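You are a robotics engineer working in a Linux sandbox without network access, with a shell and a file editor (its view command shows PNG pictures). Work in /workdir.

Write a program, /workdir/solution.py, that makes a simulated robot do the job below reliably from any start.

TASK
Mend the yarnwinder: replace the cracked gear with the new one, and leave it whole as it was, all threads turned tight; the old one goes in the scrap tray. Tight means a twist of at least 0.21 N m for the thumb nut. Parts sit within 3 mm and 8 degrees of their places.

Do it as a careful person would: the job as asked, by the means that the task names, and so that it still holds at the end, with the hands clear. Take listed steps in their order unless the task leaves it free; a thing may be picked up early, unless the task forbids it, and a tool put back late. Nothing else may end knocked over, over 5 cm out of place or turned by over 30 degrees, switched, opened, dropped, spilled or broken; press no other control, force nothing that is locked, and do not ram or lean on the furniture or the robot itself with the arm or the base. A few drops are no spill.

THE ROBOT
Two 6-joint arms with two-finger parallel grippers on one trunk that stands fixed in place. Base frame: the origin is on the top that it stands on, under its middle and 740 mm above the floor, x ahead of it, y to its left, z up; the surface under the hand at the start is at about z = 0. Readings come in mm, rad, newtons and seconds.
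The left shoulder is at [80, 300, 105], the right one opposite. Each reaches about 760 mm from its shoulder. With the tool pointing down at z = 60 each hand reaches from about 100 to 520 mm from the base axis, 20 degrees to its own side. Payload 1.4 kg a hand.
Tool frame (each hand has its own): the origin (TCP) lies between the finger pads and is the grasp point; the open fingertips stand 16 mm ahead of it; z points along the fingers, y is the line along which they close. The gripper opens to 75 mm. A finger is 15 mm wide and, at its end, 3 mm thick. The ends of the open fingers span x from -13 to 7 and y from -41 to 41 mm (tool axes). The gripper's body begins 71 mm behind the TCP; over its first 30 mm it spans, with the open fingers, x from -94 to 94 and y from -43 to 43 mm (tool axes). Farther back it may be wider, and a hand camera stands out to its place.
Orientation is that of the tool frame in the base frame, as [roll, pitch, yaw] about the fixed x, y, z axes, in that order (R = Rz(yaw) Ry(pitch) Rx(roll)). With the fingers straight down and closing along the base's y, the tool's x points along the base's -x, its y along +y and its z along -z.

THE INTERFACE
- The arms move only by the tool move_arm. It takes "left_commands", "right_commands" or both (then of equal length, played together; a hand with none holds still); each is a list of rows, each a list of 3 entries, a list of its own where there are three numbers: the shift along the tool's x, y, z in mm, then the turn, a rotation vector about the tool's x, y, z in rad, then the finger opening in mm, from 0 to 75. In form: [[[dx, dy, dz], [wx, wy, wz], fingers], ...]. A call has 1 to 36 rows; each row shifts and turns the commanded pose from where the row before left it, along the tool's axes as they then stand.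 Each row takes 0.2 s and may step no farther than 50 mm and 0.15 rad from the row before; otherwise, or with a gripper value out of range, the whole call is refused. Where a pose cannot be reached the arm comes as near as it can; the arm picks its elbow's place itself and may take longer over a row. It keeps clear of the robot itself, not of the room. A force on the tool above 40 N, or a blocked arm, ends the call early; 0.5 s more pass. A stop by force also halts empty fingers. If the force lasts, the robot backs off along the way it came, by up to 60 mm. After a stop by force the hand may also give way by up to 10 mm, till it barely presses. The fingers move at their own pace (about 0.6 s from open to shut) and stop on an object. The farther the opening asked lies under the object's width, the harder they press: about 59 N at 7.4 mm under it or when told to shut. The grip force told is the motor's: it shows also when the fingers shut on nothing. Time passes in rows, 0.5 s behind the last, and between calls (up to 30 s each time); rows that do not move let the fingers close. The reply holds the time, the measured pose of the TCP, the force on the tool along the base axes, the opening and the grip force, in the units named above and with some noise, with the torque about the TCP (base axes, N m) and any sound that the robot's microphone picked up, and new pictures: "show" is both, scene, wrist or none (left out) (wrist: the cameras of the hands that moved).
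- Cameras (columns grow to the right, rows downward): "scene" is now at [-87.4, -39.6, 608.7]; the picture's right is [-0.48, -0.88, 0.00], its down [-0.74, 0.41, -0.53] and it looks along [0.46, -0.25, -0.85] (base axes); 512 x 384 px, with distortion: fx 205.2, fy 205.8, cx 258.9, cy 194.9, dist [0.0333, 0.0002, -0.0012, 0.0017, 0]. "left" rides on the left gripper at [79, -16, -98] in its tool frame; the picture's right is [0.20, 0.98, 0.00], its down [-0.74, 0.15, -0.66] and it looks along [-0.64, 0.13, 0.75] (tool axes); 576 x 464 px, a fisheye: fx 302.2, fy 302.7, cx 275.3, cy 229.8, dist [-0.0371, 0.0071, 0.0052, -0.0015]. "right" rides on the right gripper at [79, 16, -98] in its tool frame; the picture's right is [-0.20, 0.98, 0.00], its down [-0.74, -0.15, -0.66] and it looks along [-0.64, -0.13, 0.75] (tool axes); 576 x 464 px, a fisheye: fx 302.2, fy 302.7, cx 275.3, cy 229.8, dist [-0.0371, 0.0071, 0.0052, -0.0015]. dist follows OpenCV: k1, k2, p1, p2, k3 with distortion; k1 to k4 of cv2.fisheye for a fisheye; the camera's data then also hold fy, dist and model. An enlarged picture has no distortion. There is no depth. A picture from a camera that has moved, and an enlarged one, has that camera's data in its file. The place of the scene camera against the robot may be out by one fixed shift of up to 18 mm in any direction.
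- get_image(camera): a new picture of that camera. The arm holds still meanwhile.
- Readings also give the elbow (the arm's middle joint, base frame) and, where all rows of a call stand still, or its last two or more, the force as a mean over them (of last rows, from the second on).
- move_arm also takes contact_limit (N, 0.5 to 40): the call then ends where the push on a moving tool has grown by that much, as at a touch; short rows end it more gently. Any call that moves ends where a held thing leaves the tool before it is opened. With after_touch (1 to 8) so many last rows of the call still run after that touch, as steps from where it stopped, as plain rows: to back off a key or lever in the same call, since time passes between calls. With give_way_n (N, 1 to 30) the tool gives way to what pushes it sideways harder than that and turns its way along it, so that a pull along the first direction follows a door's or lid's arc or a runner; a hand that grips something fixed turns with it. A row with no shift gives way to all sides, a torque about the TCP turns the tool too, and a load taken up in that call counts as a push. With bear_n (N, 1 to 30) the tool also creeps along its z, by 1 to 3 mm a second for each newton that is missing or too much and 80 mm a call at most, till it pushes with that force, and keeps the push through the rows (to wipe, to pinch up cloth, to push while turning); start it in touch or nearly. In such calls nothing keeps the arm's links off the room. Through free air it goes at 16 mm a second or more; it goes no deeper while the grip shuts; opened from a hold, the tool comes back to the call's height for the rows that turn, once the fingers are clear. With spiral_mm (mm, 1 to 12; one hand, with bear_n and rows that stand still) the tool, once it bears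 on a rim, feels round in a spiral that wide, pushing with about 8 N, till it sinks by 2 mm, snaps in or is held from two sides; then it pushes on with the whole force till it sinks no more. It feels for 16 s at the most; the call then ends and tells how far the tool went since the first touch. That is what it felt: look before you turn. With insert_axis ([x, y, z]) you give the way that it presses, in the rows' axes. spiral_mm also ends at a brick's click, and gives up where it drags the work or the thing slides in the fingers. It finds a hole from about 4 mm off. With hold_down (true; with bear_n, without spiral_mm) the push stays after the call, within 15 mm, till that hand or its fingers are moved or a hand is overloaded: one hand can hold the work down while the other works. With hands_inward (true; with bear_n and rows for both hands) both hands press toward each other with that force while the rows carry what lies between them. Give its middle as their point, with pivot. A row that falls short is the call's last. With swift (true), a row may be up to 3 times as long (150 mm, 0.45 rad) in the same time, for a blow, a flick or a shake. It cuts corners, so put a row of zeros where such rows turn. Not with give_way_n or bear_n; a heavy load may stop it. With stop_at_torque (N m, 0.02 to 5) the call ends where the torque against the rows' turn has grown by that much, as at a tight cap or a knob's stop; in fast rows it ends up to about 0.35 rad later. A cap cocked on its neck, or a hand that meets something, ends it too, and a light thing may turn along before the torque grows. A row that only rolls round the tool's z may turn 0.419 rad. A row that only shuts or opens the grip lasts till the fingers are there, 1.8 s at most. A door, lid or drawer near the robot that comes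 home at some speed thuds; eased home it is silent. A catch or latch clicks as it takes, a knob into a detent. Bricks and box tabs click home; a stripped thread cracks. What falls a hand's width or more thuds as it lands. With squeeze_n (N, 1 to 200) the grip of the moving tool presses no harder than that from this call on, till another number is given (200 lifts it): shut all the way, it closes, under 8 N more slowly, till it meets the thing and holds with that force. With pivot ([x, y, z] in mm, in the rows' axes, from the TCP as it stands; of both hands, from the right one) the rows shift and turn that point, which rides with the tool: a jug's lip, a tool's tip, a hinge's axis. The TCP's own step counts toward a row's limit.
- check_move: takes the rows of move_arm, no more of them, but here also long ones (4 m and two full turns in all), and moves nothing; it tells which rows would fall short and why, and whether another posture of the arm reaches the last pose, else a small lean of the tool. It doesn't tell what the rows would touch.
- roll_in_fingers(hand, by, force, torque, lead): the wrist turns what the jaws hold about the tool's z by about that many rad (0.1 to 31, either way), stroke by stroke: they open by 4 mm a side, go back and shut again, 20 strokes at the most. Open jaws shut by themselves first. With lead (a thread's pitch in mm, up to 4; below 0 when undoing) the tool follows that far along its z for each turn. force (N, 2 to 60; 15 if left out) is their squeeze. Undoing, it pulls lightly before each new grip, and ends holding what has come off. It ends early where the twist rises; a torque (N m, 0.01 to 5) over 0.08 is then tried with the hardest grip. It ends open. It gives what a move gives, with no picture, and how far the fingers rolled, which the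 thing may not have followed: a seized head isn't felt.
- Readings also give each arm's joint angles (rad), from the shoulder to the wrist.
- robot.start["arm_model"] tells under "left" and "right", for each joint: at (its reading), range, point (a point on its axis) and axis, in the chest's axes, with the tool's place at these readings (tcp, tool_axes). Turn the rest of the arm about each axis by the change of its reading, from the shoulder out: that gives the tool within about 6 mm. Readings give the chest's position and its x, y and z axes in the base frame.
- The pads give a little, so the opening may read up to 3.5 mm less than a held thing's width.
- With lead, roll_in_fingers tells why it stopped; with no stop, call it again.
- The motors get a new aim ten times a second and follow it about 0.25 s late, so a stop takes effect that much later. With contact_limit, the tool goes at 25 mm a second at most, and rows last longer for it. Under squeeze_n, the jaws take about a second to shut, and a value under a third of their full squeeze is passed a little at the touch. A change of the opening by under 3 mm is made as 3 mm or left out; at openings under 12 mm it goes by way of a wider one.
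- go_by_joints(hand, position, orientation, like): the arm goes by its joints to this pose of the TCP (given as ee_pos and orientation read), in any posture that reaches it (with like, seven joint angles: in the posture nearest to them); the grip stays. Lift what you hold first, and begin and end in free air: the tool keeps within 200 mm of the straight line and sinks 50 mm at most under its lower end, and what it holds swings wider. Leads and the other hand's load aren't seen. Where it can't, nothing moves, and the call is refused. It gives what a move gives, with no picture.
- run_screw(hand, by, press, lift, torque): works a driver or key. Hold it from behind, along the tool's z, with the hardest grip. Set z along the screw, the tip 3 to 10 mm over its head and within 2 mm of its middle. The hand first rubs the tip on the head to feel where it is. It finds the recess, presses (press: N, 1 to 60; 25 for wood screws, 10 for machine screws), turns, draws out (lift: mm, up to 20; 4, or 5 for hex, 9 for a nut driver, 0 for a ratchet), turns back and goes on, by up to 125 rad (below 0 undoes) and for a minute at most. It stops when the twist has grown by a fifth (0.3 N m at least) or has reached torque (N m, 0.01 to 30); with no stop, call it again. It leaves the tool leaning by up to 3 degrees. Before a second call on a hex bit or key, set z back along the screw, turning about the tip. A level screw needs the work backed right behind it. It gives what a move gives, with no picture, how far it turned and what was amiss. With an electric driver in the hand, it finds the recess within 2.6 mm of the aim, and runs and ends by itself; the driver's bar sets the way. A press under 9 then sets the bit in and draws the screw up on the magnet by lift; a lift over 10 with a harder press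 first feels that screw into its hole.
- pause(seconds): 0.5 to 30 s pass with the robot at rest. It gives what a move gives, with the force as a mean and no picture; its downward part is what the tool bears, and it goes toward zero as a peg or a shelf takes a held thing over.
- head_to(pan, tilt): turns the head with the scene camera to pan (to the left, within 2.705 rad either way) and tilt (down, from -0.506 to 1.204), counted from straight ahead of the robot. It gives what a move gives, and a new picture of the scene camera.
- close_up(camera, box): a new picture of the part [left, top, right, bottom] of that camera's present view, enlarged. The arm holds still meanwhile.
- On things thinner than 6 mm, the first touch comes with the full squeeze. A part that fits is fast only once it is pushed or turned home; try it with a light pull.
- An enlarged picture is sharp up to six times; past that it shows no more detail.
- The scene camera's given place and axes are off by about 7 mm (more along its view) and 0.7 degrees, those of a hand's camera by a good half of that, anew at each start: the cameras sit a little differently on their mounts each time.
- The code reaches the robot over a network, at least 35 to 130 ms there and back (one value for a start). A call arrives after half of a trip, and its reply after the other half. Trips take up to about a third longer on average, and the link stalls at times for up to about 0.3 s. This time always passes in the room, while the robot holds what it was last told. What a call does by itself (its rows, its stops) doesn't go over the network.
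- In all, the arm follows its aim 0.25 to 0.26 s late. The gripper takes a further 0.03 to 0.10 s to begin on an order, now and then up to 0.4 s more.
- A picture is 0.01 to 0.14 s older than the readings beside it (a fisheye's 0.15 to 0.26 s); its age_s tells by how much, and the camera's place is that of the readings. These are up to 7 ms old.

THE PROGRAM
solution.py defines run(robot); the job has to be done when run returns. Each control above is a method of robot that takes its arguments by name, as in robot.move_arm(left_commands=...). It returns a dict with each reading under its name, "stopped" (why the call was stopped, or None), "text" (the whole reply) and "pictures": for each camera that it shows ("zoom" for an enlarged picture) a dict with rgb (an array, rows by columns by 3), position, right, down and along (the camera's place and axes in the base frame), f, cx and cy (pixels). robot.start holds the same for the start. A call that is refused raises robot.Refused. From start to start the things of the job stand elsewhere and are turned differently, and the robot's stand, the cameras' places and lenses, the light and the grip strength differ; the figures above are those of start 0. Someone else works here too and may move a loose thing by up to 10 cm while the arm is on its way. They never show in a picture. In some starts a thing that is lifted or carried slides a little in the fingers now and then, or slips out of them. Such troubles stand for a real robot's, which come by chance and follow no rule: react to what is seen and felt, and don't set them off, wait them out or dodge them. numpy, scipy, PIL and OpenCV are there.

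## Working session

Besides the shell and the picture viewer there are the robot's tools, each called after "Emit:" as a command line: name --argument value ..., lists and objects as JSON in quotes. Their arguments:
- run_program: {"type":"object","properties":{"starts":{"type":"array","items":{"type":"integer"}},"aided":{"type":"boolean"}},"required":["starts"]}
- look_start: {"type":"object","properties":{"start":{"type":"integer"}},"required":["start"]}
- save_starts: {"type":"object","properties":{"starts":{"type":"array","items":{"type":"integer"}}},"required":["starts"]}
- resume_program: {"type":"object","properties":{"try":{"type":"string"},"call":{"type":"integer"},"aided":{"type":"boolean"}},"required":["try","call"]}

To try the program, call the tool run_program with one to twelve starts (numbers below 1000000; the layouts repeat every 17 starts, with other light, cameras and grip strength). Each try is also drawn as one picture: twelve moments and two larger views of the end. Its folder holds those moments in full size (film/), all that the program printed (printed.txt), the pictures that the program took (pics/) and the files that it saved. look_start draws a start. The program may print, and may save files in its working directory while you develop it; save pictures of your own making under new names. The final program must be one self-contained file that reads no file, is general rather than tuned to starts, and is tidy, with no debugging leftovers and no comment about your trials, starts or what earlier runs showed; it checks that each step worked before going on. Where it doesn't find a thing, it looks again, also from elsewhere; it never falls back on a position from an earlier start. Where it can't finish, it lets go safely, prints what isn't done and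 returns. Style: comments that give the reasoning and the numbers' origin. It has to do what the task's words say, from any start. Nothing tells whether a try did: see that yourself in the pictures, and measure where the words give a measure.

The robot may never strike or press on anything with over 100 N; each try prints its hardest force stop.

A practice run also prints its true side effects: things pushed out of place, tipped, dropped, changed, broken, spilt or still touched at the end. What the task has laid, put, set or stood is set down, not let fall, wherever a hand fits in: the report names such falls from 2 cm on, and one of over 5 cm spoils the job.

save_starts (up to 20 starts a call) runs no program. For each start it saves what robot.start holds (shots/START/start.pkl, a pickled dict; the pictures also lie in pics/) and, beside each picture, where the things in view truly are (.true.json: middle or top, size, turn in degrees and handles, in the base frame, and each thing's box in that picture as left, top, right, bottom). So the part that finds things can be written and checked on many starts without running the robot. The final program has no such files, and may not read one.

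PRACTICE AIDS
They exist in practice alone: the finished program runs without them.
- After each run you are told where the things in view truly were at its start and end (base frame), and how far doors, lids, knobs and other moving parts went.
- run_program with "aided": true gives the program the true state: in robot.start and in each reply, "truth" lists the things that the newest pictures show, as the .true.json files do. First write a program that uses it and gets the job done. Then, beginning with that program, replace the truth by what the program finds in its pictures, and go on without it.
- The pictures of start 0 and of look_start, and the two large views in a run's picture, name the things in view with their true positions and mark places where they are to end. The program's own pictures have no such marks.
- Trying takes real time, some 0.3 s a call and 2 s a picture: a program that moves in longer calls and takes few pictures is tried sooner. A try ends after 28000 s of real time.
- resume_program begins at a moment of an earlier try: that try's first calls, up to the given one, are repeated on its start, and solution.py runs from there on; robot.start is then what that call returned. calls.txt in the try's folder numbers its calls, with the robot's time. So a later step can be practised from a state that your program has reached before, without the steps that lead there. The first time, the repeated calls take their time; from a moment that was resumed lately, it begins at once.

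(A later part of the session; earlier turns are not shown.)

```bash
cd /workdir; cat src/g_bench.py
```

```text
# ---------------------------------------------------------------- what stands where

FULL_TURN = 2 * np.pi
LEANS = np.array([0, 10, 20, 30, 40]) * DEG
TOOTH = {NUT: FULL_TURN / 16, OLD_GEAR: FULL_TURN / 24, NEW_GEAR: FULL_TURN / 24, DOUBLE: FULL_TURN / 20}
# Where else a fallen part can be taken, as (x, z, width): across something round, and by the faces of its wheel.
KNOBS = {OLD_GEAR: [(0, 44, 24)], NEW_GEAR: [(0, 44, 24)], DOUBLE: [(0, 5, 33)], CONE: [(0, 58, 32.5)], CRANK: [(-40.3, 26, 15.8)]}
RIMS = {OLD_GEAR: (24, 5, 10), NEW_GEAR: (24, 5, 10), DOUBLE: (22, 17, 10), CONE: (27, 1.7, 3.4)}
HEAD_TURNS = [(-0.5, 1.0), (0.1, 1.0), (0.7, 1.0), (-1.1, 1.0), (0.0, 0.6)]


class Lost(Trouble):
    """A thing is not in the fingers, or not where it was."""

    def __init__(self, thing, text):
        super().__init__("the %s %s" % (thing.name, text))
        thing.lost = True


class Part(Thing):
    """A part of the winder. The fingertips take it `low` above its foot, across `width`. It meets the winder
    when its foot is down at `entry`. A part that is not round belongs on its seat one way only."""

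    def __init__(self, name, shape, seat, width, low, entry, squeeze=22):
        super().__init__(name, shape, seat)
        self.seat, self.low, self.entry = seat, low, entry
        self.handle = self.usual = (0, low, width)  # where it is being taken, as (x, z, width)
        self.squeeze, self.seated, self.scrapped, self.spot = squeeze, True, False, None
        self.trail = []  # poses that it has been carried through, which help to find the way back
        self.round = shape not in (BAR, CRANK)
        self.unsure = False  # whether it may lie the other way up than it seems to

    @property
    def width(self):
        return self.handle[2]

    @property
    def wide(self):
        """The opening for taking it."""
        return self.width + (11 if self.shape is NUT else 26 if self.by_rim else 16)

    @property
    def by_rim(self):
        return self.handle == RIMS.get(self.shape)

    def grasp(self, yaw, lean=0.0):
        """The tool's pose in the part's frame. A leaning fingertip's corner hangs lower; coming from the side or
        from below, the fingertips have to reach past the part's middle."""
        height = self.low + 5.8 * (abs(np.sin(lean)) if np.cos(lean) > 0 else 1)
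        return hand_pose((0, 0, height), yaw, lean) @ pose((2.5 * (self.shape is NUT), 0, 4 * (abs(np.sin(lean)) > 0.7)))

    def grasps(self, leans=LEANS):
        # The bar is taken across; turned by more than 30 degrees, a finger would come down on the crank's arm.
        yaws = {BAR: YAWS[9::18], CRANK: YAWS[np.abs(np.sin(YAWS)) < 0.51]}.get(self.shape, YAWS)
        return self.roomy([self.grasp(yaw, lean) for lean in leans for yaw in yaws])

    def roomy(self, grasps):
        """Those of the grasps in which the open hand is clear of the part itself."""
        grasps, points = np.array(grasps), hand_skin(self.wide)
        return grasps[clearance(grasps, points[points[:, 2] < 5], [Thing("", self.shape, np.eye(4))]) > 3]

    def handles(self):
        """Makes each place where the fallen part can be taken its handle in turn, and gives the grasps there."""
        leans = np.arange(-180, 180, 10) * DEG
        self.handle = self.usual
        yield self.grasps(leans)
        for x, z, width in KNOBS.get(self.shape, ()):
            self.handle = x, z, width
            yield self.roomy([hand_pose((x, 0, z), yaw, lean) @ pose((0, 0, 4)) for lean in leans for yaw in YAWS])
        if self.shape in RIMS:
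            x, z, _ = self.handle = RIMS[self.shape]
            # The fingers may come at a slant: shutting, they turn the wheel square to them.
            yield self.roomy([upright(yaw=yaw) @ pose((x + 7, 0, z), (0, slant * DEG, 0)) @ hand_pose((0, 0, -7), side * 90 * DEG)
                              for yaw in YAWS for slant in (65, 90, 115) for side in (1, -1)])
        self.handle = self.usual

    def tumbles(self):
        """Ways to lie after a short fall; about the vertical they may be turned any way."""
        if self.shape is BAR:
            turns = [(0, 0), (6, 0), (-6, 0), (15, 0), (-15, 0), (0, 20), (0, -20), (0, 45), (0, -45), (0, 90)]
        elif self.round:
            turns = [(tilt, 0) for tilt in ((0, 20, 45, 90) if self.shape in BORED else (0, 14, 28, 42, 70, 100, 120, 140, 160))]
        else:
            turns = [(0, 0), (20, 0), (-20, 0), (0, 20), (0, -20), (0, 45), (0, -45), (0, -140)]
            turns += [(side * tilt, 0) for side in (1, -1) for tilt in (45, 80, 100)]
        rests = [pose(turn=np.array([*turn, 0]) * DEG) @ pose((0, 0, -self.shape.height / 2)) for turn in turns]
        if self.shape in BORED:
            rests += [rest @ pose((0, 0, self.shape.height), (np.pi, 0, 0)) for rest in rests]
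        return rests

    def at_rest(self, T):
        """T, set level if it is as good as standing on the table, and else raised out of the table."""
        if T[2, 3] < 4 + 3 * (self.shape is NUT) and tilt_of(T) < (2 if self.shape is BAR else 7) * DEG:
            return level(T)
        return raised(T, max(0, -carry(T, self.shape.corners)[:, 2].min()))

    def alike(self, T):
        """The poses that are as good as T."""
        return np.array([T @ upright(yaw=a * DEG) for a in range(0, 360, 30 if self.round else 360)])

    def fills(self, opening):
        return 0.6 * self.width - 1 < opening < self.width + 5

    def over_seat(self, T):
        return np.linalg.norm((T - self.seat)[:2, 3]) < 12 and tilt_of(T) < 20 * DEG

    def rise(self, T):
        """How far the part has to rise from T to be clear."""
        return max(5, self.entry + 9 - T[2, 3]) if self.over_seat(T) else np.clip(100 - T[2, 3], 15, 40)


class Bench:
    """Keeps track of all things. Its frame is the base frame, shifted so that the winder stands where the head's
    camera first shows it; every camera is then set right by the winder."""

    def __init__(self, robot):
        self.robot = robot
        self.arms = [Arm(robot, side) for side in ("right", "left")]
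        self.fixed = [Thing("stand", STAND, np.eye(4))]
        self.parts, self.tray, self.leaflet = {}, None, None
        self.head_read, self.head_error = np.eye(4), np.eye(4)

    def lay_out(self, W):
        """Sets up the whole winder at W. The parts are listed in the order in which they come off."""
        self.base = Thing("winder", BASE, W)
        self.pinion = Thing("cone pinion", PINION, W @ upright(0, PINION_Y, 20))
        self.fixed[1:] = [self.base, self.pinion]
        for name, shape, y, z, *handling in (
                ("yarn cone", CONE, PINION_Y, 70, 37, 25, 84),
                ("axle cap", CAP, GEAR_Y, 85, 22, 2.5, 94, 45),
                ("crank", CRANK, GEAR_Y, 70, 30, 2, 94),
                ("left nut", NUT, STUD_Y, 66.8, 29.5, 5, 86),
                ("right nut", NUT, -STUD_Y, 66.8, 29.5, 5, 86),
                ("bridge bar", BAR, 0, 56, 42, 2, 94, 30),
                ("double gear", DOUBLE, 0, 20, 19.6, 24, 72),
                ("cracked gear", OLD_GEAR, GEAR_Y, 20, 24, 28, 94)):
            self.parts[name] = Part(name, shape, W @ upright(0, y, z), *handling)

    def things(self, *but):
        """All that stands about."""
        but += tuple(arm.held for arm in self.arms)
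        return [t for t in self.fixed + [self.tray] + list(self.parts.values()) if t and t not in but]

    def other(self, arm):
        return self.arms[arm is self.arms[0]]

    def loose(self):
        """What stands free on the table."""
        return [t for t in self.things(*self.fixed) if t.pose[2, 3] < 2 and not t.lost]

    def seated(self, *shapes):
        return [p for p in self.parts.values() if p.seated and p.shape in shapes]

    # ------------------------------------------------------------ looking at things whose place is known

    def calibrate(self, arm):
        """Finds where the camera sits on the hand, from the fingers."""
        if not arm.calibrated:
            pictures, hand = [arm.picture(), arm.picture([150, 110, 400, 330])], arm.hand_shapes()
            fit = Fit(pictures, hand[:2], hand[2:], inv(arm.mount), spread(3.5, 0.2)).search().refine()
            if fit.quality > 0.6:
                arm.mount, arm.calibrated = arm.mount @ inv(fit.motion()), True
        return arm.calibrated

    def view(self, arm, things):
        """Things as (shape, pose in the frame of the hand's camera)."""
        if arm.held:
            arm.held.pose = arm.tool @ arm.hold
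        camera = inv(arm.tool @ arm.mount)
        return [(t.shape, camera @ t.pose) for t in things]

    def cover(self, arm, but):
        """All that may hide something from the hand's camera."""
        things = [t for t in self.things() + [arm.held] if t and t not in but and t.shape is not STAND and not t.lost]
        return self.view(arm, things) + arm.hand_shapes()

    def pictures(self, arm, thing=None):
        """A picture from the hand, and an enlarged one of the thing."""
        pictures = [arm.picture()]
        if thing:
            (shape, T), = self.view(arm, [thing])
            pictures.append(arm.picture(pictures[0].box_round(carry(T, shape.corners), 25, 70, 140)))
        return pictures

    def sight(self, arm, pictures):
        """Learns from the winder, if it shows, where the hand truly is."""
        tool, doubt = arm.tool, arm.drift.doubt(arm.q, arm.travel)
        if arm.held and arm.held.shape is BAR and arm.held.over_seat(tool @ arm.hold):
            return False  # the bar hides all but one edge, which would mislead
        group = [self.base] + (self.seated(BAR) if arm.drift.seen else self.seated(BAR, NUT, CONE, CAP))
        camera = inv(tool @ arm.mount)
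        fit = Fit(pictures, self.view(arm, group), self.cover(arm, group), camera @ pose(tool[:3, 3]), 2 * doubt + spread(0.7, 0.2))
        fit.search().refine()
        if fit.quality < 0.6 or fit.length < 50 or fit.surprise() > 5:
            return False
        # The drift is told what the edges alone say; few edges leave some directions wide open.
        noise = np.linalg.inv(fit.information + np.linalg.inv(spread(300, 60)))
        error = gap(inv(fit.motion() @ camera) @ inv(arm.mount), arm.read)
        arm.drift.add(arm.q, arm.travel, error - (noise @ fit.pull - fit.step), noise)
        return True

    def locate(self, arm, pictures, thing, doubt):
        """Fits a thing's pose to the pictures; doubt is about its foot, in its own axes or, held, in the tool's.
        Gives the share of its outline that was found, or 0 if that is too little."""
        group = self.view(arm, [thing])
        about = arm.tool @ pose((0, 0, 10)) if arm.held is thing else thing.pose
        if thing.shape in TOOTH:
            axis = about[:3, :3].T @ thing.pose[:3, 2]
            lever = np.r_[np.cross(axis, about[:3, :3].T @ (about - thing.pose)[:3, 3]), axis]
            doubt = doubt + np.outer(lever, lever) * (TOOTH[thing.shape] / 3) ** 2
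        fit = Fit(pictures, group, self.cover(arm, [thing]), inv(arm.tool @ arm.mount) @ about, doubt).search().refine()
        found = fit.quality > thing.shape.plain and fit.length > 12
        if found:
            thing.pose = about @ pose(fit.step[:3], fit.step[3:]) @ inv(about) @ thing.pose
            thing.doubt = np.linalg.inv(fit.information + np.linalg.inv(doubt))
            if arm.held is thing:
                arm.hold = inv(arm.tool) @ thing.pose
        return fit.quality * found

    def look(self, arm, thing=None, doubt=None, close=False):
        """Whether the hand's camera shows the thing, or with none given the winder."""
        pictures = self.pictures(arm, thing if close else None)
        sighted = self.sight(arm, pictures)
        return self.locate(arm, pictures, thing, doubt) if thing else sighted

    def check_hold(self, arm):
        part = arm.held
        if part and ("left the tool" in arm.reply["text"] or not part.fills(arm.width)):
            part.pose, arm.held = arm.tool @ arm.hold, None
            raise Lost(part, "slipped out of the fingers")

    def look_at_held(self, arm, close=True):
        """Whether the part shows in the fingers. It can only have slid along them or tipped between them."""
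        self.check_hold(arm)
        pictures, hold = self.pictures(arm, arm.held if close else None), arm.hold
        self.sight(arm, pictures)
        if self.locate(arm, pictures, arm.held, spread((1, 0.7, 1), (1, 2, 1.5))):
            return True
        for tip in (0, 30, -30, 60, -60, 90, -90):
            arm.hold = pose((0, 0, 10), (0, tip * DEG, 0)) @ pose((0, 0, -10)) @ hold
            if self.locate(arm, pictures, arm.held, spread((4, 1, 5), (2, 14, 4))):
                return True
        arm.hold = hold
        return False

    def need_held(self, arm):
        if not self.look_at_held(arm):
            raise Trouble("the %s does not show in the fingers as it should" % arm.held.name)

    # ------------------------------------------------------------ searching with the cameras where they are

    def steadfast(self):
        """What cannot have been moved, as (shape, pose)."""
        return [(t.shape, t.pose) for t in self.things(*self.loose()) if t.shape is not STAND and not t.lost]

    def head_eye(self):
        picture = snap(self.robot, "scene")
        if Arm.length(picture.read, self.head_read) > 2:
            # The head has turned, and its error with it.
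            group = [self.base] + self.seated(BAR, CONE)
            eye = Eye(self.robot, "scene", picture, picture.read @ self.head_error, [])
            quality, W = eye.fit(relative(group, self.base.pose), self.base.pose, spread(10, 0.8),
                                 relative(self.things(*group), self.base.pose))
            if quality > 0.6:
                self.head_error = inv(picture.read) @ self.base.pose @ inv(W) @ eye.camera
            self.head_read = picture.read
        hiding = self.steadfast() + [arm.limbs() for arm in self.arms] + [(STAND, np.eye(4))]
        hiding += [(arm.held.shape, arm.tool @ arm.hold) for arm in self.arms if arm.held]
        return Eye(self.robot, "scene", picture, picture.read @ self.head_error, hiding)

    def hand_eye(self, arm):
        picture = arm.picture()
        self.sight(arm, [picture])
        camera = arm.tool @ arm.mount
        hiding = [(shape, camera @ T) for shape, T in arm.hand_shapes() + self.view(arm, [arm.held] if arm.held else [])]
        hiding += self.steadfast() + [self.other(arm).limbs(), (STAND, np.eye(4))]
        return Eye(self.robot, arm.side, picture, camera, hiding)

    def spot_thing(self, eye, thing, reach=np.inf, flat=True):
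        """Looks for a thing within reach of where it was: flat on the free table, or else lying anyhow on anything."""
        points = TABLE[np.linalg.norm((TABLE - thing.pose[:3, 3])[:, :2], axis=1) < reach]
        # Seen flatter than 24 degrees, the table's places run together with what is far behind them.
        points = points[unit(eye.camera[:3, 3] - points)[:, 2] > 0.4]
        points = thinned(points, 14 if thing.shape in (TRAY, BAR) else 7)
        if flat:
            points = points[clearance(standing(points), np.array([2 * UP]), self.things(thing)) > 6]
        if not len(points):
            return False
        # Neither a fall nor a shove turns the long bar far.
        yaws = yaw_of(thing.pose) + np.array(range(-30, 31, 6) if thing.shape is BAR else range(0, 360, 15 if flat else 30)) * DEG
        if flat:
            # The tray is nearly square, so it is tried both ways.
            rests = [np.eye(4), upright(yaw=90 * DEG)] if thing.shape is TRAY else [np.eye(4)]
            guesses = [(rests, standing(points, yaws[:{TRAY: 6, BAR: None, CRANK: None}.get(thing.shape, 1)]))]
        else:
            points = eye.tinged(thing.shape, points)
            below = [(t.shape, t.pose) for t in self.things(thing) if t.shape not in (STAND, LEAFLET) and not t.lost]
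            guesses = [([rest], lowered(standing(points, yaws), carry(rest, thing.shape.skin), below)) for rest in thing.tumbles()]
        T = eye.find(thing.shape, guesses, [(t.shape, t.pose) for t in self.loose() if t is not thing], flat)
        if T is not None:
            thing.pose = T
        return T is not None

    def review(self, eye):
        """Whether a loose thing has been moved; that may be by up to 100 mm. What is hidden is taken to have stayed."""
        moved = False
        for thing in self.loose():
            before = thing.pose
            if not eye.shows_in_place(thing) and self.spot_thing(eye, thing, 125):
                if np.linalg.norm((thing.pose - before)[:2, 3]) > 15:
                    moved = True
                else:
                    thing.pose = before
        return moved

    def find_winder(self):
        self.lay_out(np.eye(4))
        group = [self.base] + self.seated(BAR, NUT, CONE, CAP, CRANK)
        for turn in [None] + HEAD_TURNS:
            if turn:
                self.robot.head_to(pan=turn[0], tilt=turn[1])
            picture = snap(self.robot, "scene")
            eye = Eye(self.robot, "scene", picture, picture.read, [])
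            W = eye.find_winder(relative(group, np.eye(4)), relative(self.things(*group), np.eye(4)))
            if W is not None:
                self.lay_out(level(W))
                self.head_read, self.head_error = picture.read, inv(picture.read) @ level(W) @ inv(W) @ picture.read
                return
        self.parts.clear()
        raise Trouble("the yarnwinder is nowhere to be seen")

    def find_leaflet(self):
        if not self.leaflet and (T := self.head_eye().find_leaflet()) is not None:
            self.leaflet = Thing("leaflet", LEAFLET, T)
            self.fixed.append(self.leaflet)
        return bool(self.leaflet)


def relative(things, T):
    """Things as (shape, pose in the frame T); the robot's stand is left out, as the head's camera sits on it."""
    return [(t.shape, inv(T) @ t.pose) for t in things if t.shape is not STAND]
```

```bash
cd /workdir; cat src/h_move.py
```

```text
# ---------------------------------------------------------------- carrying parts

class Mover(Bench):
    """Plans grasps and places, and carries parts from one place to another."""

    def rate(self, arm, opening, tools, rise, things):
        """How good each tool pose is for taking or leaving a part and rising from there; below 0 is no use."""
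        rating = np.full(len(tools), -1.0)
        swing = np.abs(wrap(hand_yaw(tools) - arm.bearing(tools[0, :3, 3])))
        i = np.flatnonzero(swing < 115 * DEG)
        if len(i):
            error = arm.drift.error(arm.chain.solve(tools[swing.argmin()])[0][0], np.inf)
            joints = arm.chain.solve(nudged_all(np.r_[tools[i], raised(tools[i], rise)], -error))[1].reshape(2, -1).min(0)
            i, joints = i[joints > 0.04], joints[joints > 0.04]
        if len(i):
            points = hand_skin(opening)
            # The fingertips are placed more exactly than the rest of the hand, and may come nearer.
            room = np.minimum.reduce([clearance(tools[i], points[points[:, 2] < 0], things) - 2,
                                      clearance(tools[i], points[points[:, 2] >= 0], things) + 5, lowest(tools[i], BODY) - 5])
            lean = np.arccos(np.clip(-tools[i, 2, 2], -1, 1))
            value = 15 + np.minimum(room, 16) + 60 * np.minimum(joints, 0.2) - 3 * swing[i] - 8 * np.abs(lean - 10 * DEG)
            tries = np.array([sum(Arm.length(tool, T) < 45 for T in arm.tried) for tool in tools[i]])
            rating[i] = np.where((room > 3) & (lowest(tools[i], points) > -2) & (tries < 3), value * 0.4 ** tries, -1)
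        return rating

    def best_place(self, arm, part, grasp, places, things):
        """The rating of the best of some poses to leave the part in, and that pose."""
        rating = self.rate(arm, part.wide, places @ grasp, part.rise(places[0]), things)
        return rating.max(), places[rating.argmax()]

    def best_grasp(self, arm, part, start, places, things):
        """The rating of the best grasp for bringing the part from start into one of some poses, and that grasp."""
        grasps = part.grasps()
        first = self.rate(arm, part.wide, start @ grasps, part.rise(start), things)
        best, tried = (-1.0, None), []
        for k in np.argsort(-first):
            if first[k] <= max(0, best[0] + 0.5):
                break
            # Where the part may end turned any way, only the lean tells the grasps apart.
            if len(places) == 1 or round(grasps[k][2, 2], 3) not in tried:
                value = min(first[k], self.best_place(arm, part, grasps[k], places, things)[0])
                tried.append(round(grasps[k][2, 2], 3))
                best = max(best, (value, grasps[k]), key=lambda pair: pair[0])
        return best

    def best_arm(self, part, start, places):
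        """The arm and the grasp for such a move, or None; the arm that is at work already is preferred."""
        plans = [(*self.best_grasp(arm, part, start, places, self.things(part)), arm) for arm in self.arms]
        plans = [(value - 2 * arm.parked, arm, grasp) for value, grasp, arm in plans if value > 0]
        return max(plans, key=lambda plan: plan[0])[1:] if plans else None

    def spots(self, arm, part, things):
        """Free places on the table that the arm may reach, the handiest first, with their cost."""
        grid = np.array([(x, y, 0) for x in range(80, 440, 12) for y in range(-600, 601, 12)], float)
        reach = np.linalg.norm((grid - arm.chain.point[0])[:, :2], axis=1)
        turns = np.zeros(1) if part.round else np.arange(-90, 91, 22.5) * DEG
        places = standing(grid[(reach > 160) & (reach < 480)], turns + yaw_of(part.seat))
        room = clearance(places, part.shape.footprint, things, 40.0)
        # Behind the winder, things are hard to see and to reach.
        behind = np.maximum(0, carry(inv(self.base.pose), places[:, :3, 3])[:, 0])
        cost = (np.linalg.norm((places - part.seat)[:, :2, 3], axis=1) + 2 * behind - 4 * room
                + 40 * np.repeat(np.abs(turns), len(places) // len(turns))) / 40
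        chosen = []
        for k in np.argsort(cost):
            if room[k] > 18 and all(Arm.length(places[k], T) > 28 for T in chosen):
                chosen.append(places[k])
                yield cost[k], part.alike(places[k])

    def taken(self, part, *but):
        """All that stands about, and the parts that have a place kept for them as if they stood there."""
        return self.things(part, *but) + [Thing(p.name, p.shape, p.spot) for p in self.parts.values()
                                          if p is not part and p.spot is not None and p.seated]

    def plan_aside(self, part, onward=None, gone=()):
        """The arm, the grasp and the place on the table for a part; from there a hand can take it onward."""
        best, things = (-np.inf,), self.taken(part, *gone)
        for arm in self.arms:
            most = self.best_grasp(arm, part, part.pose, part.pose[None], things)[0]
            for count, (cost, places) in enumerate(self.spots(arm, part, things) if most > 0 else ()):
                cost += 2 * arm.parked
                if most - cost < best[0] + 4 or count > 60:
                    break
                value, grasp = self.best_grasp(arm, part, part.pose, places, things)
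                if value > 0 and value - cost > best[0] and (onward is None or self.best_arm(part, places[0], onward)):
                    best = value - cost, arm, grasp, places
        if len(best) == 1:
            raise Trouble("no hand can take the %s to a free place" % part.name)
        return best[1:]

    # ------------------------------------------------------------ moving through the air

    def travel(self, arm, goal, parking=False):
        """The arms only keep clear of each other by stopping, so the other one is parked first."""
        if not self.other(arm).parked and not parking:
            self.park(self.other(arm))
        points = hand_skin(arm.held.width if arm.held else arm.opening)
        if arm.held:
            points = np.vstack([points, carry(arm.hold, arm.held.shape.skin)])
        for count in (90, 400, 900):
            if way := route(arm, goal, self.things(), points, count):
                arm.parked = parking
                if arm.held:
                    arm.held.trail += [T @ arm.hold for T in way[:-1]]
                return self.steer(arm, way)
        arm.tried.append(goal)
        raise Blocked("there is no clear way for the %s hand" % arm.side)

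    def steer(self, arm, poses, pace=30.0, **options):
        arrived = arm.go(poses, pace, **options)
        self.check_hold(arm)
        if not arrived:
            arm.parked = False
            arm.tried.append(poses[-1])
            raise Trouble("the %s arm did not get there: %s" % (arm.side, arm.reply["stopped"] or "out of reach"))

    def park(self, arm):
        out = 50 * DEG * np.sign(arm.chain.point[0][1])
        point = arm.chain.point[0] * (1, 1, 0) + (220 * np.cos(out), 220 * np.sin(out), 140)
        self.travel(arm, hand_pose(point, out, 10 * DEG), parking=True)

    def watch(self, arm, point, side=0.0):
        """Brings the hand's camera where it sees a point clear of the fingers, from so far round to one side."""
        choices = [(d, turn, lean) for d in (230, 280, 340, 420) for turn in np.arange(-100, 101, 20) * DEG for lean in LEANS]
        # The fingers fill the picture from its middle down; the point is put 14 degrees above that.
        tools = np.array([hand_pose((0, 0, 0), arm.bearing(point) + side + turn, lean) for _, turn, lean in choices])
        for T, (distance, _, _) in zip(tools, choices):
            T[:3, 3] += point - carry(T @ arm.mount, distance * unit(np.array([0, -0.25, 1])))
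        points = hand_skin(75)
        good = ((arm.chain.solve([arm.reading_for(T) for T in tools])[1] > 0.1) & (lowest(tools, points) > 105)
                & (clearance(tools, points, self.things()) >= AMPLE))
        if good.any():
            cost = [abs(distance - 280) / 60 + abs(turn) + lean for distance, turn, lean in choices]
            arm.opening = arm.opening if arm.held else 75
            self.travel(arm, tools[np.where(good, cost, np.inf).argmin()])
        return good.any()

    def watcher(self, point, side=0.0):
        """Has the nearer hand watch the point, else the other; gives that arm, or None."""
        arms = sorted(self.arms, key=lambda arm: np.linalg.norm(point - arm.chain.point[0]) + 60 * arm.parked)
        return next((arm for arm in arms if self.watch(arm, point, side)), None)

    def inspect(self, thing, doubt, side=0.0):
        """Whether a hand's camera, brought there for the purpose, shows the thing."""
        arm = self.watcher(carry(thing.pose, thing.shape.corners).mean(0), side)
        return bool(arm) and self.look(arm, thing, doubt, close=True)

    def eyes(self, near):
        """Looks over the table, with a closer one wherever the thing that is sought seemed to be."""
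        for eye in self.rounds(near):
            yield eye
            if eye.glimpse is not None and (arm := self.watcher(eye.glimpse)):
                yield self.hand_eye(arm)

    def rounds(self, near):
        """Ever more laborious looks, beginning near a point."""
        yield self.head_eye()
        for arm in sorted(self.arms, key=lambda arm: np.linalg.norm(near - arm.tool[:3, 3])):
            yield self.hand_eye(arm)
        for arm in self.arms:
            if not arm.parked and not arm.held:
                self.park(arm)
                yield self.head_eye()
                yield self.hand_eye(arm)
        for pan, tilt in HEAD_TURNS + HEAD_TURNS[:1]:
            self.robot.head_to(pan=pan, tilt=tilt)
            yield self.head_eye()
        points = [np.array([x, y, 0.0]) for x in (180, 420) for y in range(-550, 551, 220)]
        for point in sorted(points, key=lambda point: np.linalg.norm(point - near)):
            if arm := self.watcher(point):
                yield self.hand_eye(arm)

    def hunt(self, thing):
        if not any(self.spot_thing(eye, thing) for eye in self.eyes(thing.pose[:3, 3])):
            raise Trouble("the %s is nowhere to be seen" % thing.name)
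        thing.lost = False

    def check_table(self, arm):
        """Before the hand goes down to the table: someone may have moved a thing while it was on its way."""
        if self.review(self.head_eye()) or self.review(self.hand_eye(arm)):
            raise Trouble("something has been moved")

    # ------------------------------------------------------------ taking and leaving

    def reach_for(self, arm, part, grasp):
        """Brings the open fingers round the part, going by what the hand's camera shows."""
        arm.opening = 75
        before = part.pose
        # A part that lies tilted may overhang its handle, so the hand comes in along its fingers.
        tilted = tilt_of(before) > 20 * DEG
        way = -(before @ grasp)[:3, 2] if tilted else UP
        distance = 35 if tilted else max(part.rise(before), part.shape.height - part.low + 8)
        self.travel(arm, pose(distance * way) @ before @ grasp)
        arm.tried.append(before @ grasp)
        turn = 0 if part.round else 3
        doubt = (spread(0.5, (0.3, 0.3, turn)) if part.seated else
                 spread((5, 5, 2), (0.7, 0.7, turn)) if part in self.loose() else spread(4.5, (4, 4, turn)))

        def goal(doubt, close):
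            # A part on its axle is where the winder is, even if it does not show well.
            if not any(self.look(arm, part, doubt, close) or part.over_seat(before) for close in (close, True)):
                raise Lost(part, "is not where it was")
            # Finding a gear's teeth elsewhere is no reason to turn the hand.
            return part.pose @ upright(yaw=part.round * yaw_of(inv(part.pose) @ before)) @ grasp

        tool = goal(doubt, False)
        arm.opening = part.wide
        self.steer(arm, [pose((20 if tilted else 14) * way) @ tool], 15)
        tool = goal(doubt / 4, True)
        if part.unsure:
            self.tell_ends(arm, part)
        self.steer(arm, [tool], 8)
        arm.settle(tool, 1.0, 3)

    def tell_ends(self, arm, part):
        """Makes sure, from right beside it, which way up a cap or nut lies: by where the mouth of its bore shows."""
        picture, (middle, *mouths) = self.pictures(arm, part)[1], BORED[part.shape]
        upended = pose((0, 0, 2 * middle), (np.pi, 0, 0))
        (_, T), = self.view(arm, [part])
        # The top is toward the camera as the part seems to lie, or else as it would lie upended.
        top = int(inv(T)[2, 3] > middle)
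        shown = [0.12 if z is None else picture.ring_strength(U @ pose((0, 0, z)), 3.4, 5.4)
                 for U, z in ((T, mouths[top]), (T @ upended, mouths[1 - top]))]
        log('RING',part.name,top,shown)
        part.unsure = False
        if shown[1] > shown[0]:
            part.pose = part.at_rest(part.pose @ upended)
            raise Trouble("the %s lies the other way up" % part.name)

    def close_on(self, arm, part):
        arm.grip(0, squeeze_n=part.squeeze)
        arm.held, arm.hold = part, inv(arm.tool) @ part.pose
        if part.by_rim:
            square = np.arcsin(np.cross(arm.hold[:3, 2], [0, np.sign(arm.hold[1, 2]), 0]))
            arm.hold = pose((0, 0, 8), square) @ pose((0, 0, -8)) @ arm.hold
        # The fingers centre it.
        arm.hold[1, 3] -= carry(arm.hold, (0 if part.round else part.handle[0], 0, part.handle[1]))[1]
        if not part.fills(arm.width):
            arm.held = None
            raise Lost(part, "is not between the fingers")

    def lift(self, arm):
        part = arm.held
        part.seated = False
        arm.shift([0, 0, part.rise(arm.tool @ arm.hold) + 2], 6)
        self.look_at_held(arm)

    def pick(self, arm, part, grasp):
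        self.reach_for(arm, part, grasp)
        self.close_on(arm, part)
        self.lift(arm)

    def fetch(self, part, places):
        """Gives the arm that then holds the part and can bring it into one of these poses. Where no arm reaches
        both ends, the part changes hands by way of the table."""
        plan = self.best_arm(part, part.pose, places)
        if not plan:
            arm, grasp, halfway = self.plan_aside(part, onward=places)
            self.pick(arm, part, grasp)
            self.set_down(arm, halfway)
            plan = self.best_arm(part, part.pose, places)
        if not plan:
            raise Trouble("no hand can bring the %s to its place" % part.name)
        self.pick(plan[0], part, plan[1])
        return plan[0]

    def bring(self, arm, places, height):
        """Carries the held part to a height over the best of some poses, and gives that pose."""
        value, place = self.best_place(arm, arm.held, inv(arm.hold), places, self.things())
        if value < 0:
            raise Trouble("the %s cannot be brought to its place as it is held" % arm.held.name)
        self.travel(arm, raised(place @ inv(arm.hold), height))
        return place

    def put_down(self, arm, place, floor=0.0):
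        """Lowers the held part till it touches, and sees that it stands."""
        part = arm.held
        height = 7 if self.look_at_held(arm, close=False) else 35
        self.steer(arm, [raised(place @ inv(arm.hold), height)], 10)
        arm.shift([0, 0, -height - 11], 2, rest=0, contact_limit=5)
        self.check_hold(arm)
        self.let_go(arm)
        part.pose = level(part.pose, floor)
        if tilt_of(place) > 15 * DEG:
            raise Lost(part, "could not be stood up in one go")
        if not self.look(arm, part, spread((2, 2, 1.5), (0.5, 0.5, 0 if part.round else 3))):
            raise Lost(part, "did not stay where it was set")
        part.pose = level(part.pose, floor)

    def set_down(self, arm, places):
        place = self.bring(arm, places, 40)
        self.check_table(arm)
        self.put_down(arm, place)

    def free_places(self, arm):
        """Sets of poses to leave the held part in, the best first. If it lies so askew in the fingers that the hand
        cannot stand it up, it is left as nearly upright as may be, to tip onto its foot."""
        part, grasp = arm.held, inv(arm.hold)
        spots = [spot for _, spot in zip(range(40), self.spots(arm, part, self.taken(part)))]
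        # The turn that would bring the fingers to point straight down.
        upending = np.cross(grasp[:3, 2], -UP)
        for tilt in np.arange(0, np.arccos(-grasp[2, 2]) + 1e-6, 9 * DEG):
            rest = pose(turn=tilt * unit(upending))
            rest = raised(rest, -carry(rest, part.shape.corners)[:, 2].min())
            rated = [(self.best_place(arm, part, grasp, places @ rest, self.taken(part))[0], cost, places @ rest)
                     for cost, places in spots]
            yield from (places for value, cost, places in sorted(rated, key=lambda r: r[1] - r[0]) if value > 0)

    def set_aside(self, arm):
        """Sets the held part on the best free place that there is a way to."""
        part = arm.held
        for _, places in zip(range(4), self.free_places(arm)):
            try:
                return self.set_down(arm, places)
            except Blocked:
                pass
        raise Trouble("there is no place to set the %s down" % part.name)

    def pick_up_fallen(self, part):
        """Takes a part that lies askew as nearly from its top as a hand can, and stands it on the table."""
        plans = []
        for grasps in part.handles():
            grasps = grasps[(part.pose @ grasps)[:, 2, 2] < -np.cos(55 * DEG)]
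            for arm in self.arms if len(grasps) else ():
                rating = self.rate(arm, part.wide, part.pose @ grasps, part.rise(part.pose), self.things(part))
                askew = np.maximum(np.arccos(-grasps[:, 2, 2] * (not part.by_rim)), 20 * DEG)
                value = np.minimum(rating, 25) + rating / 100 - 25 * askew + 3 * (part.handle == part.usual)
                plans += [(value[k], arm, part.handle, grasps[k]) for k in np.flatnonzero(rating > 0)]
        if not plans:
            return self.drag(part)
        _, arm, part.handle, grasp = max(plans, key=lambda plan: plan[0])
        self.pick(arm, part, grasp)
        self.set_aside(arm)

    def drag(self, part):
        """Presses the shut fingertips on a part that no hand can take, and draws it toward the open table."""
        things = self.things(part)
        steps = np.array([carry(upright(yaw=yaw), (40, 0, 0)) for yaw in YAWS])
        now, soon, then = (clearance(standing(share * steps) @ part.pose, part.shape.skin, things, 60.0) for share in (0, 0.3, 1))
        # Within some 230 mm of an arm's foot, the hands have little choice of poses.
        feet = np.minimum.reduce([np.hypot(*(steps + part.pose[:3, 3] - arm.chain.point[0])[:, :2].T) for arm in self.arms])
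        step = steps[(then + np.minimum(feet, 230) + 10 * np.minimum(soon - now, 4)).argmax()]
        tops = top_view([(part.shape, part.pose)])[0]
        top = tops[np.linalg.norm(tops - tops.mean(0), axis=1).argmin()]
        tools, plans = np.array([hand_pose(top, yaw, lean) for yaw in YAWS for lean in LEANS[:3]]), []
        for arm in self.arms:
            rating = np.minimum(*(self.rate(arm, 0, T @ tools, 35, things) for T in (np.eye(4), pose(step))))
            plans.append((rating.max(), arm, tools[rating.argmax()]))
        value, arm, tool = max(plans, key=lambda plan: plan[0])
        if value < 0:
            raise Trouble("no hand can reach the %s where it lies" % part.name)
        self.travel(arm, raised(tool, 35))
        before = part.pose
        self.look(arm, part, spread(3, 2))
        arm.grip(0, squeeze_n=10)
        self.steer(arm, [raised(part.pose @ inv(before) @ tool, 6)], 10)
        arm.shift([0, 0, -18], 2, rest=0, contact_limit=5)
        # The soft arm lags by about 2 mm for each newton of drag, so the press is kept light.
        arm.bear(4, [arm.offset(share * step) for share in eased(10)], rest=4)
        self.rise(arm, 40)
        part.pose = pose(step) @ part.pose
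        raise Lost(part, "had to be drawn into the open")

    def let_go(self, arm):
        part, arm.held = arm.held, None
        part.pose = arm.tool @ arm.hold
        arm.grip(part.wide)
        part.handle = part.usual
        if tilt_of(part.pose) > 15 * DEG:
            # It may have tipped onto a finger.
            arm.go([arm.tool @ pose((0, 0, -25))], 5)
        self.rise(arm, min(40, part.shape.height - part.low + 15))
        arm.opening = 75

    @staticmethod
    def rise(arm, height):
        """Raises the hand by a height, or as far as its wrist lets it."""
        steps = np.arange(5, height + 5, 5)
        joints = arm.chain.solve([raised(arm.read, step) for step in np.r_[0, steps]])[1]
        steps = steps[joints[1:] > min(0.01, joints[0])]
        if len(steps):
            arm.go([raised(arm.tool, steps[-1])], 10)
```

```bash
cd /workdir; cat src/i_mend.py
```

```text
# ---------------------------------------------------------------- the repair

PITCH = 1.25  # of the studs' thread
THREAD = 7.5  # how far a nut rises before it is free
# With this lean the wrist is right over the fingertips, so turning about them leaves the big joints still.
NUT_LEAN = 12 * DEG
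# The wrist's friction adds about 0.1 N m to the reading, so the first of these is twice the 0.21 N m that counts as
# tight. Where the fingers slip on the nut before that, one and a half times will do.
TIGHT = (0.53, 0.47, 0.42)
# Steps in degrees that try a hexagon's 60 degrees every 15 and then in between, and end where they began.
HEXAGON_TWISTS = [15, -30, 45, -8, -15, -15, -15, 23]
# A part that has fallen on its head takes five goes to be found and stood up again.
ATTEMPTS = 12


class Mender(Mover):
    """Takes the winder apart and puts it together again."""

    def survey(self):
        """Finds all things, and sets the hands' cameras right. What an earlier go has found is kept."""
        if not self.parts:
            self.find_winder()
        self.find_leaflet()
        for arm in self.arms[::-1]:
            self.park(arm)
        for pan, tilt in HEAD_TURNS:
            if not self.find_leaflet():
                self.robot.head_to(pan=pan, tilt=tilt)
        middle = carry(self.base.pose, 40 * UP)
        for arm in self.arms[::-1]:
            self.calibrate(arm)
            if not any(self.watch(arm, middle, side) and self.calibrate(arm) and self.look(arm) for side in (0, 0.4, -0.4)):
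                raise Trouble("the %s camera does not show the winder" % arm.side)
        old = self.parts["cracked gear"]
        new, tray = Part("new gear", NEW_GEAR, old.seat, old.width, old.low, old.entry), Thing("scrap tray", TRAY, self.base.pose)
        new.seated = False
        if new.name not in self.parts:
            self.hunt(new)
            self.parts[new.name] = new
        self.hunt(tray)
        self.tray = tray
        # The bar needs the largest place, so that is kept free from the start.
        bar = self.parts["bridge bar"]
        bar.spot = self.plan_aside(bar, gone=self.seated(CONE, CAP, CRANK, NUT))[2][0]

    def take_off(self, part):
        if part in self.loose():
            return
        if part.shape is NUT and part.over_seat(part.pose):
            arm = self.unscrew(part)
            self.lift(arm)
            return self.set_aside(arm)
        arm, grasp, places = self.plan_aside(part)
        self.pick(arm, part, grasp)
        self.set_down(arm, places)

    def scrap(self, part):
        places = part.alike(raised(self.tray.pose, TRAY_FLOOR))
        arm = self.fetch(part, places)
        place = self.bring(arm, places, 40)
        if not self.look(arm, self.tray, spread((8, 8, 3), (1, 1, 4))):
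            raise Lost(self.tray, "is not where it was")
        self.tray.pose = level(self.tray.pose)
        self.put_down(arm, upright(*self.tray.pose[:2, 3], TRAY_FLOOR, yaw_of(place)), TRAY_FLOOR)
        part.scrapped = True

    def put_on(self, part):
        if part.shape is not NUT:
            self.fit_on(part, 0.0)
        else:
            if not part.over_seat(part.pose) or (part.pose - part.seat)[2, 3] > THREAD + 2:
                self.fit_on(part, THREAD)
            self.screw_on(part)
        part.seated = True

    def fit_on(self, part, rests):
        """Brings a part from wherever it is onto its axle or studs, down to `rests` above its seat."""
        arm = self.fetch(part, part.alike(part.seat))
        for _ in range(3):
            self.aim(arm, part)
            if self.lower(arm, part, rests):
                break
            self.lift(arm)
        else:
            raise Trouble("the %s does not go down to its seat" % part.name)
        if part.shape is CRANK:
            self.turn_home(arm, part)
        self.let_go(arm)
        part.pose = upright(*part.seat[:2, 3], part.seat[2, 3] + rests, yaw_of(part.pose))
        if not self.look(arm, part, spread((0.6, 0.6, 3), (1, 1, 0 if part.round else 2)), close=True) or not self.sits(part, rests):
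            raise Lost(part, "does not sit on its seat")
        part.pose = level(part.pose, part.seat[2, 3] + rests)

    @staticmethod
    def sits(part, rests=0.0):
        """The task allows 3 mm and 8 degrees; the cameras are good to about 1 mm and 1 degree."""
        off = inv(raised(part.seat, rests)) @ part.pose
        return np.hypot(*off[:2, 3]) < 2.5 and abs(off[2, 3]) < 2.2 and tilt_of(off) < 5 * DEG

    # ------------------------------------------------------------ fitting parts

    def aim(self, arm, part):
        """Brings the held part right over its axle or studs."""
        height = part.entry - part.seat[2, 3]
        over = raised(self.bring(arm, part.alike(part.seat), height + 10), height)
        if part.shape is BAR:
            self.look_past(arm, raised(over, 12))
        for height in (6, 3):
            planned = arm.tool @ arm.hold
            self.need_held(arm)
            over = over @ upright(yaw=part.round * yaw_of(inv(planned) @ part.pose))
            if Arm.length(over, part.pose) > 25:
                self.travel(arm, raised(over, 10) @ inv(arm.hold))
            arm.settle(raised(over, height) @ inv(arm.hold))

    def look_past(self, arm, over):
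        """The bar hides the winder from the hand's camera, so it is held to one side for a look."""
        for x, y in ((-60, 0), (-45, 0), (-60, 40), (60, 80)):
            tool = over @ pose((x, y, 0)) @ inv(arm.hold)
            if self.rate(arm, arm.held.wide, tool[None], 0, self.things())[0] > 0 and clearance(
                    (tool @ arm.hold)[None], BAR.skin, self.things())[0] > 10:
                self.travel(arm, tool)
                self.look(arm)
                return self.travel(arm, over @ inv(arm.hold))

    @staticmethod
    def about_axis(arm, shift, twist):
        """The command that shifts the held part and turns it about its own upright axis."""
        axis = (arm.read @ arm.hold)[:3, 3]
        return upright(*(axis + shift), twist) @ pose(-axis) @ arm.command

    def wiggle(self, arm, radius, twist):
        """Commands that circle twice round the present one and twist the held part to and fro."""
        angles = np.arange(1, 17) * FULL_TURN / 8
        sizes = np.minimum(1, np.minimum(angles, angles[-1] - angles) / 2)
        return [self.about_axis(arm, size * radius * np.array([np.cos(a), np.sin(a), 0]), size * twist * np.sin(a / 2))
                for a, size in zip(angles, sizes)]

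    def lower(self, arm, part, rests):
        """Lowers the held part, and tells whether it is down to `rests` above its seat. Where it stands on a rim, on
        teeth or on a hexagon, it is wiggled, and if that does not help, eased off and turned on a little."""

        def left():
            self.check_hold(arm)
            return (arm.tool @ arm.hold - part.seat)[2, 3] - rests

        # No rim is less than 8 mm above a seat. The cap's press fit takes its last 5 mm.
        near = 6 if part.shape is CAP else 3
        twists = {BAR: [0, 0, 0], CRANK: HEXAGON_TWISTS, CONE: HEXAGON_TWISTS}.get(part.shape, [9, -18, 9])
        for attempt, twist in enumerate(twists):
            before = np.inf
            while near < left() < before - 2:
                before = left()
                arm.shift([0, 0, -before - 3], 4, rest=0, contact_limit=5)
                if left() > near:
                    radius, angle = (2.5 + 1.5 * attempt, 1) if part.shape is BAR else (2 + attempt / 4, 12)
                    arm.bear(4, self.wiggle(arm, radius, angle * DEG))
            if left() <= near:
                # A push fit goes home under 25 N at the most.
                arm.bear(27 if part.shape is CAP else 5, rest=12 if part.shape is CAP else 4)
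                # The arm gives by 1 mm for 3 N, and would spring forward on letting go.
                arm.shift([0, 0, max(0, arm.force[2] - 3) / 3], 4, rest=1)
                return True
            arm.shift([0, 0, 4], rest=0)
            arm.glide([self.about_axis(arm, 0, twist * DEG)], rest=0)
        return False

    def turn_home(self, arm, crank):
        """Turns the held crank, and the gears with it, till it points as it did."""
        for _ in range(3):
            self.need_held(arm)
            off = yaw_of(inv(crank.pose) @ crank.seat)
            if abs(off) < 2 * DEG:
                return
            arm.glide([self.about_axis(arm, 0, off * share) for share in (0.5, 1)], rest=1)

    # ------------------------------------------------------------ the nuts

    def plan_strokes(self, nut):
        """The arm that can swing its hand farthest round the nut, and the ends of that swing."""
        best = (0,)
        for arm in self.arms:
            yaws = arm.bearing(nut.seat[:3, 3]) + np.arange(-105, 106, 5) * DEG
            tools = np.array([self.at_nut(nut, yaw, 0) for yaw in yaws])
            rating = self.rate(arm, nut.wide, tools, nut.rise(nut.seat), self.things(nut))
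            for run in np.split(np.arange(len(yaws)), np.flatnonzero(rating < 22)):
                run = run[rating[run] >= 22]
                if len(run) > 8 and rating[run].sum() * (1 - 0.1 * arm.parked) > best[0]:
                    best = rating[run].sum() * (1 - 0.1 * arm.parked), arm, yaws[run[0]], yaws[run[-1]]
        if len(best) == 1:
            raise Trouble("no hand can turn the %s" % nut.name)
        return best[1:]

    @staticmethod
    def at_nut(nut, yaw, height):
        return upright(*nut.seat[:2, 3], nut.seat[2, 3] + height) @ nut.grasp(yaw, NUT_LEAN)

    def swing(self, arm, nut, start, end, height, lead=0.0, pace=0.3):
        """Commands that turn the hand round the stud from one yaw to another, following the thread."""
        return [arm.reading_for(self.at_nut(nut, yaw, np.clip(height + lead * (yaw - start) / FULL_TURN, 0, THREAD)))
                for yaw in start + (end - start) * eased(abs(end - start) / pace)]

    def straddle(self, arm, nut, first, last, height):
        """Learns the hand's true place over the whole swing, then lowers the open fingers round the nut."""
        arm.opening = nut.wide
        self.travel(arm, self.at_nut(nut, last, 26))
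        self.look(arm)
        for a, b in ((last, (first + last) / 2), ((first + last) / 2, first)):
            self.steer(arm, [self.at_nut(nut, yaw, 26) for yaw in np.linspace(a, b, 3)[1:]])
            self.look(arm)
        self.steer(arm, [self.at_nut(nut, first, height + 12)], 8)
        self.look(arm)
        self.steer(arm, [self.at_nut(nut, first, height)], 6)

    @staticmethod
    def stroke(arm, commands, **options):
        if not arm.send(commands, rest=1, swift=True, **options):
            raise Trouble("the %s arm was stopped at a nut: %s" % (arm.side, arm.reply["stopped"]))

    def nut_height(self, arm, nut, height):
        """Measures how far the nut stands over its seat, where that is thought to be `height`."""
        nut.pose = raised(nut.seat, height)
        if not self.look(arm, nut, spread((0.5, 0.5, 2), (0.5, 0.5, 0)), close=True):
            raise Lost(nut, "is not on its stud")
        return (nut.pose - nut.seat)[2, 3]

    def unscrew(self, nut):
        """Undoes a nut, and ends holding it on top of its thread."""
        arm, first, last = self.plan_strokes(nut)
        risen = np.clip((nut.pose - nut.seat)[2, 3], 0, THREAD)
        self.straddle(arm, nut, first, last, risen)
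        nut.seated = False
        while risen < 2 * THREAD:
            # 7 mm under its width, the fingers squeeze their hardest.
            self.stroke(arm, [nut.width - 7] + self.swing(arm, nut, first, last, risen, PITCH), squeeze_n=200)
            risen += PITCH * (last - first) / FULL_TURN
            nut.pose = raised(nut.seat, min(risen, THREAD))
            if risen > THREAD:
                # A nut that is still on its thread holds the soft arm back.
                hold, before = inv(arm.tool) @ nut.pose, arm.tool[2, 3]
                arm.shift([0, 0, 7], 4)
                if arm.tool[2, 3] - before > 4:
                    arm.held, arm.hold = nut, hold
                    return arm
                arm.shift([0, 0, -7], 4, rest=0)
            self.stroke(arm, [nut.wide] + self.swing(arm, nut, last, first, risen))
        raise Trouble("the %s does not come off" % nut.name)

    def screw_on(self, nut):
        """Runs a nut down that stands on its stud, and tightens it."""
        arm, last, first = self.plan_strokes(nut)
        height, step = (nut.pose - nut.seat)[2, 3], PITCH * (first - last) / FULL_TURN
        self.straddle(arm, nut, first, last, height)
        torques = list(TIGHT)
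        for count in range(int(3 * THREAD / step)):
            if height - step > 1.2:
                # The hand leads the nut by 1.5 mm, which presses it into the thread with about 4 N.
                self.stroke(arm, [nut.width - 7] + self.swing(arm, nut, first, last, height - 1.5, PITCH), squeeze_n=200)
            else:
                arm.grip(nut.width - 7, squeeze_n=200)
                if not arm.send(self.swing(arm, nut, first, last, height - 1, PITCH, 0.11), stop_at_torque=0.22):
                    if self.tighten(arm, torques[0]):
                        break
                    torques = torques[1:] or torques
            height = max(0, height - step)
            self.stroke(arm, [nut.wide] + self.swing(arm, nut, hand_yaw(arm.tool), first, height))
            if count % 4 == 3:
                height = np.clip(self.nut_height(arm, nut, height), 0, THREAD)
        else:
            raise Trouble("the %s does not get tight" % nut.name)
        arm.grip(nut.wide)
        self.steer(arm, [self.at_nut(nut, hand_yaw(arm.tool), 26)], 10)
        if self.nut_height(arm, nut, 0) > 1.5:
            raise Trouble("the %s has jammed on its thread" % nut.name)
        nut.pose = nut.seat

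    @staticmethod
    def tighten(arm, torque):
        """Twists on in small steps till the torque shows at rest; the wrist gives 1 degree for 0.12 N m."""
        for twist in [5] + [2] * 12:
            arm.shift([0, 0, 0, 0, 0, -twist * DEG], rest=3)
            if arm.moment[2] > torque:
                return True
        return False

    # ------------------------------------------------------------ the whole job

    def free_hands(self):
        """Sets down what is held, and raises the open hands."""
        for arm in self.arms:
            if arm.held:
                self.lift(arm)
                self.set_aside(arm)
            if not arm.parked:
                arm.grip(min(75, max(arm.opening, arm.width + 12)))
                self.rise(arm, min(60, 135 - arm.tool[2, 3]))

    def recover(self):
        """Gets back to empty hands, with each part standing on the table or on its axle, in a known place."""
        self.free_hands()
        if self.tray and self.tray.lost:
            self.hunt(self.tray)
        for part in self.parts.values():
            if part.lost:
                self.find_again(part)
        for part in self.parts.values():
            if part in self.loose():
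                if not self.best_arm(part, part.pose, part.pose[None]):
                    self.drag(part)
            elif not (part.seated or part.scrapped or part.over_seat(part.pose)):
                self.pick_up_fallen(part)

    def find_again(self, part):
        """Looks for a lost part on its axle, then lying anyhow near where it was, then all over the table."""
        part.seated, part.unsure, part.handle, was = False, part.shape in BORED, part.usual, part.pose
        if np.linalg.norm((was - part.seat)[:2, 3]) < 25 and (arm := self.watcher(part.seat[:3, 3])):
            for height in np.arange(part.seat[2, 3], part.entry + 6, 8):
                part.pose = upright(*part.seat[:2, 3], height, yaw_of(was))
                if self.look(arm, part, spread((1, 1, 3), (2, 2, 0 if part.round else 10)), close=True):
                    part.lost = False
                    return
        for side in (0, 0.8, -0.8):
            part.pose = level(was)
            if arm := self.watcher(carry(part.pose, 20 * UP), side):
                if self.spot_thing(self.hand_eye(arm), part, 70 + 60 * abs(side), flat=False) and self.confirm(part, side):
                    return
        for eye in self.eyes(was[:3, 3]):
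            part.pose = level(was)
            if self.spot_thing(eye, part):
                part.lost = False
                return
            if self.spot_thing(eye, part, flat=False) and self.confirm(part, 0):
                return
        part.pose = level(was)
        raise Trouble("the %s is nowhere to be seen" % part.name)

    def confirm(self, part, side):
        """One view leaves a part's distance open, so it is checked from two more sides."""
        doubt = spread(6, 5)
        for turn in (0.6, -0.6):
            if self.inspect(part, doubt, side + turn):
                part.lost, doubt = False, part.doubt + spread(1.5, 1)
        part.pose = part.at_rest(part.pose)
        return not part.lost

    def persist(self, step, *parts):
        """Does a step, and if that goes wrong, tidies up and tries again."""
        for attempt in range(ATTEMPTS):
            if attempt % 6 == 0:
                for arm in self.arms:
                    arm.tried.clear()
            try:
                if attempt and self.parts:
                    self.recover()
                if self.tray:
                    self.review(self.head_eye())
                return step(*parts)
            except (Trouble, self.robot.Refused) as trouble:
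                print("Setback: %s." % trouble)
        raise Trouble("a step has failed %d times" % ATTEMPTS)

    def point_crank(self, crank):
        """Fitting the cone may have turned the gears on."""
        if not crank.seated:
            self.put_on(crank)
        if not self.inspect(crank, spread(0.5, (0.5, 0.5, 10))):
            raise Trouble("the crank does not show on its seat")
        if abs(yaw_of(inv(crank.seat) @ crank.pose)) > 3 * DEG:
            plan = self.best_arm(crank, crank.pose, crank.seat[None])
            if not plan:
                raise Trouble("no hand can turn the crank")
            self.reach_for(plan[0], crank, plan[1])
            self.close_on(plan[0], crank)
            self.turn_home(plan[0], crank)
            self.let_go(plan[0])

    def steps(self):
        """The leaflet's steps backward as far as the big gear, then forward again."""
        *others, old, new = self.parts.values()
        return ([("take off the " + p.name, self.take_off, p) for p in others] + [("scrap the cracked gear", self.scrap, old)]
                + [("put on the " + p.name, self.put_on, p) for p in [new] + others[::-1]]
                + [("turn the crank to where it pointed", self.point_crank, self.parts["crank"])])

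    def leave(self):
        """Ends with both hands empty and out of the way, as far as that can be done."""
        for arm in self.arms:
            with suppress(Trouble, self.robot.Refused):
                if arm.held:
                    self.set_aside(arm)
            with suppress(Trouble, self.robot.Refused):
                if arm.held:
                    # Wherever it is, the part is lowered till it touches before it is let go.
                    arm.shift([0, 0, -(arm.tool @ arm.hold)[2, 3] - 10], 4, contact_limit=5)
                    self.let_go(arm)
        with suppress(Trouble, self.robot.Refused):
            self.free_hands()
            for arm in self.arms:
                if not arm.parked:
                    self.park(arm)


def run(robot):
    job, to_do = Mender(robot), []
    try:
        job.persist(job.survey)
        to_do = job.steps()
        while to_do:
            job.persist(*to_do[0][1:])
            del to_do[0]
        print("The yarnwinder is mended.")
    except Trouble as trouble:
        print("Giving up, as %s. Not done: %s." % (trouble, "; ".join(step[0] for step in to_do) or "everything"))
    finally:
        job.leave()
```

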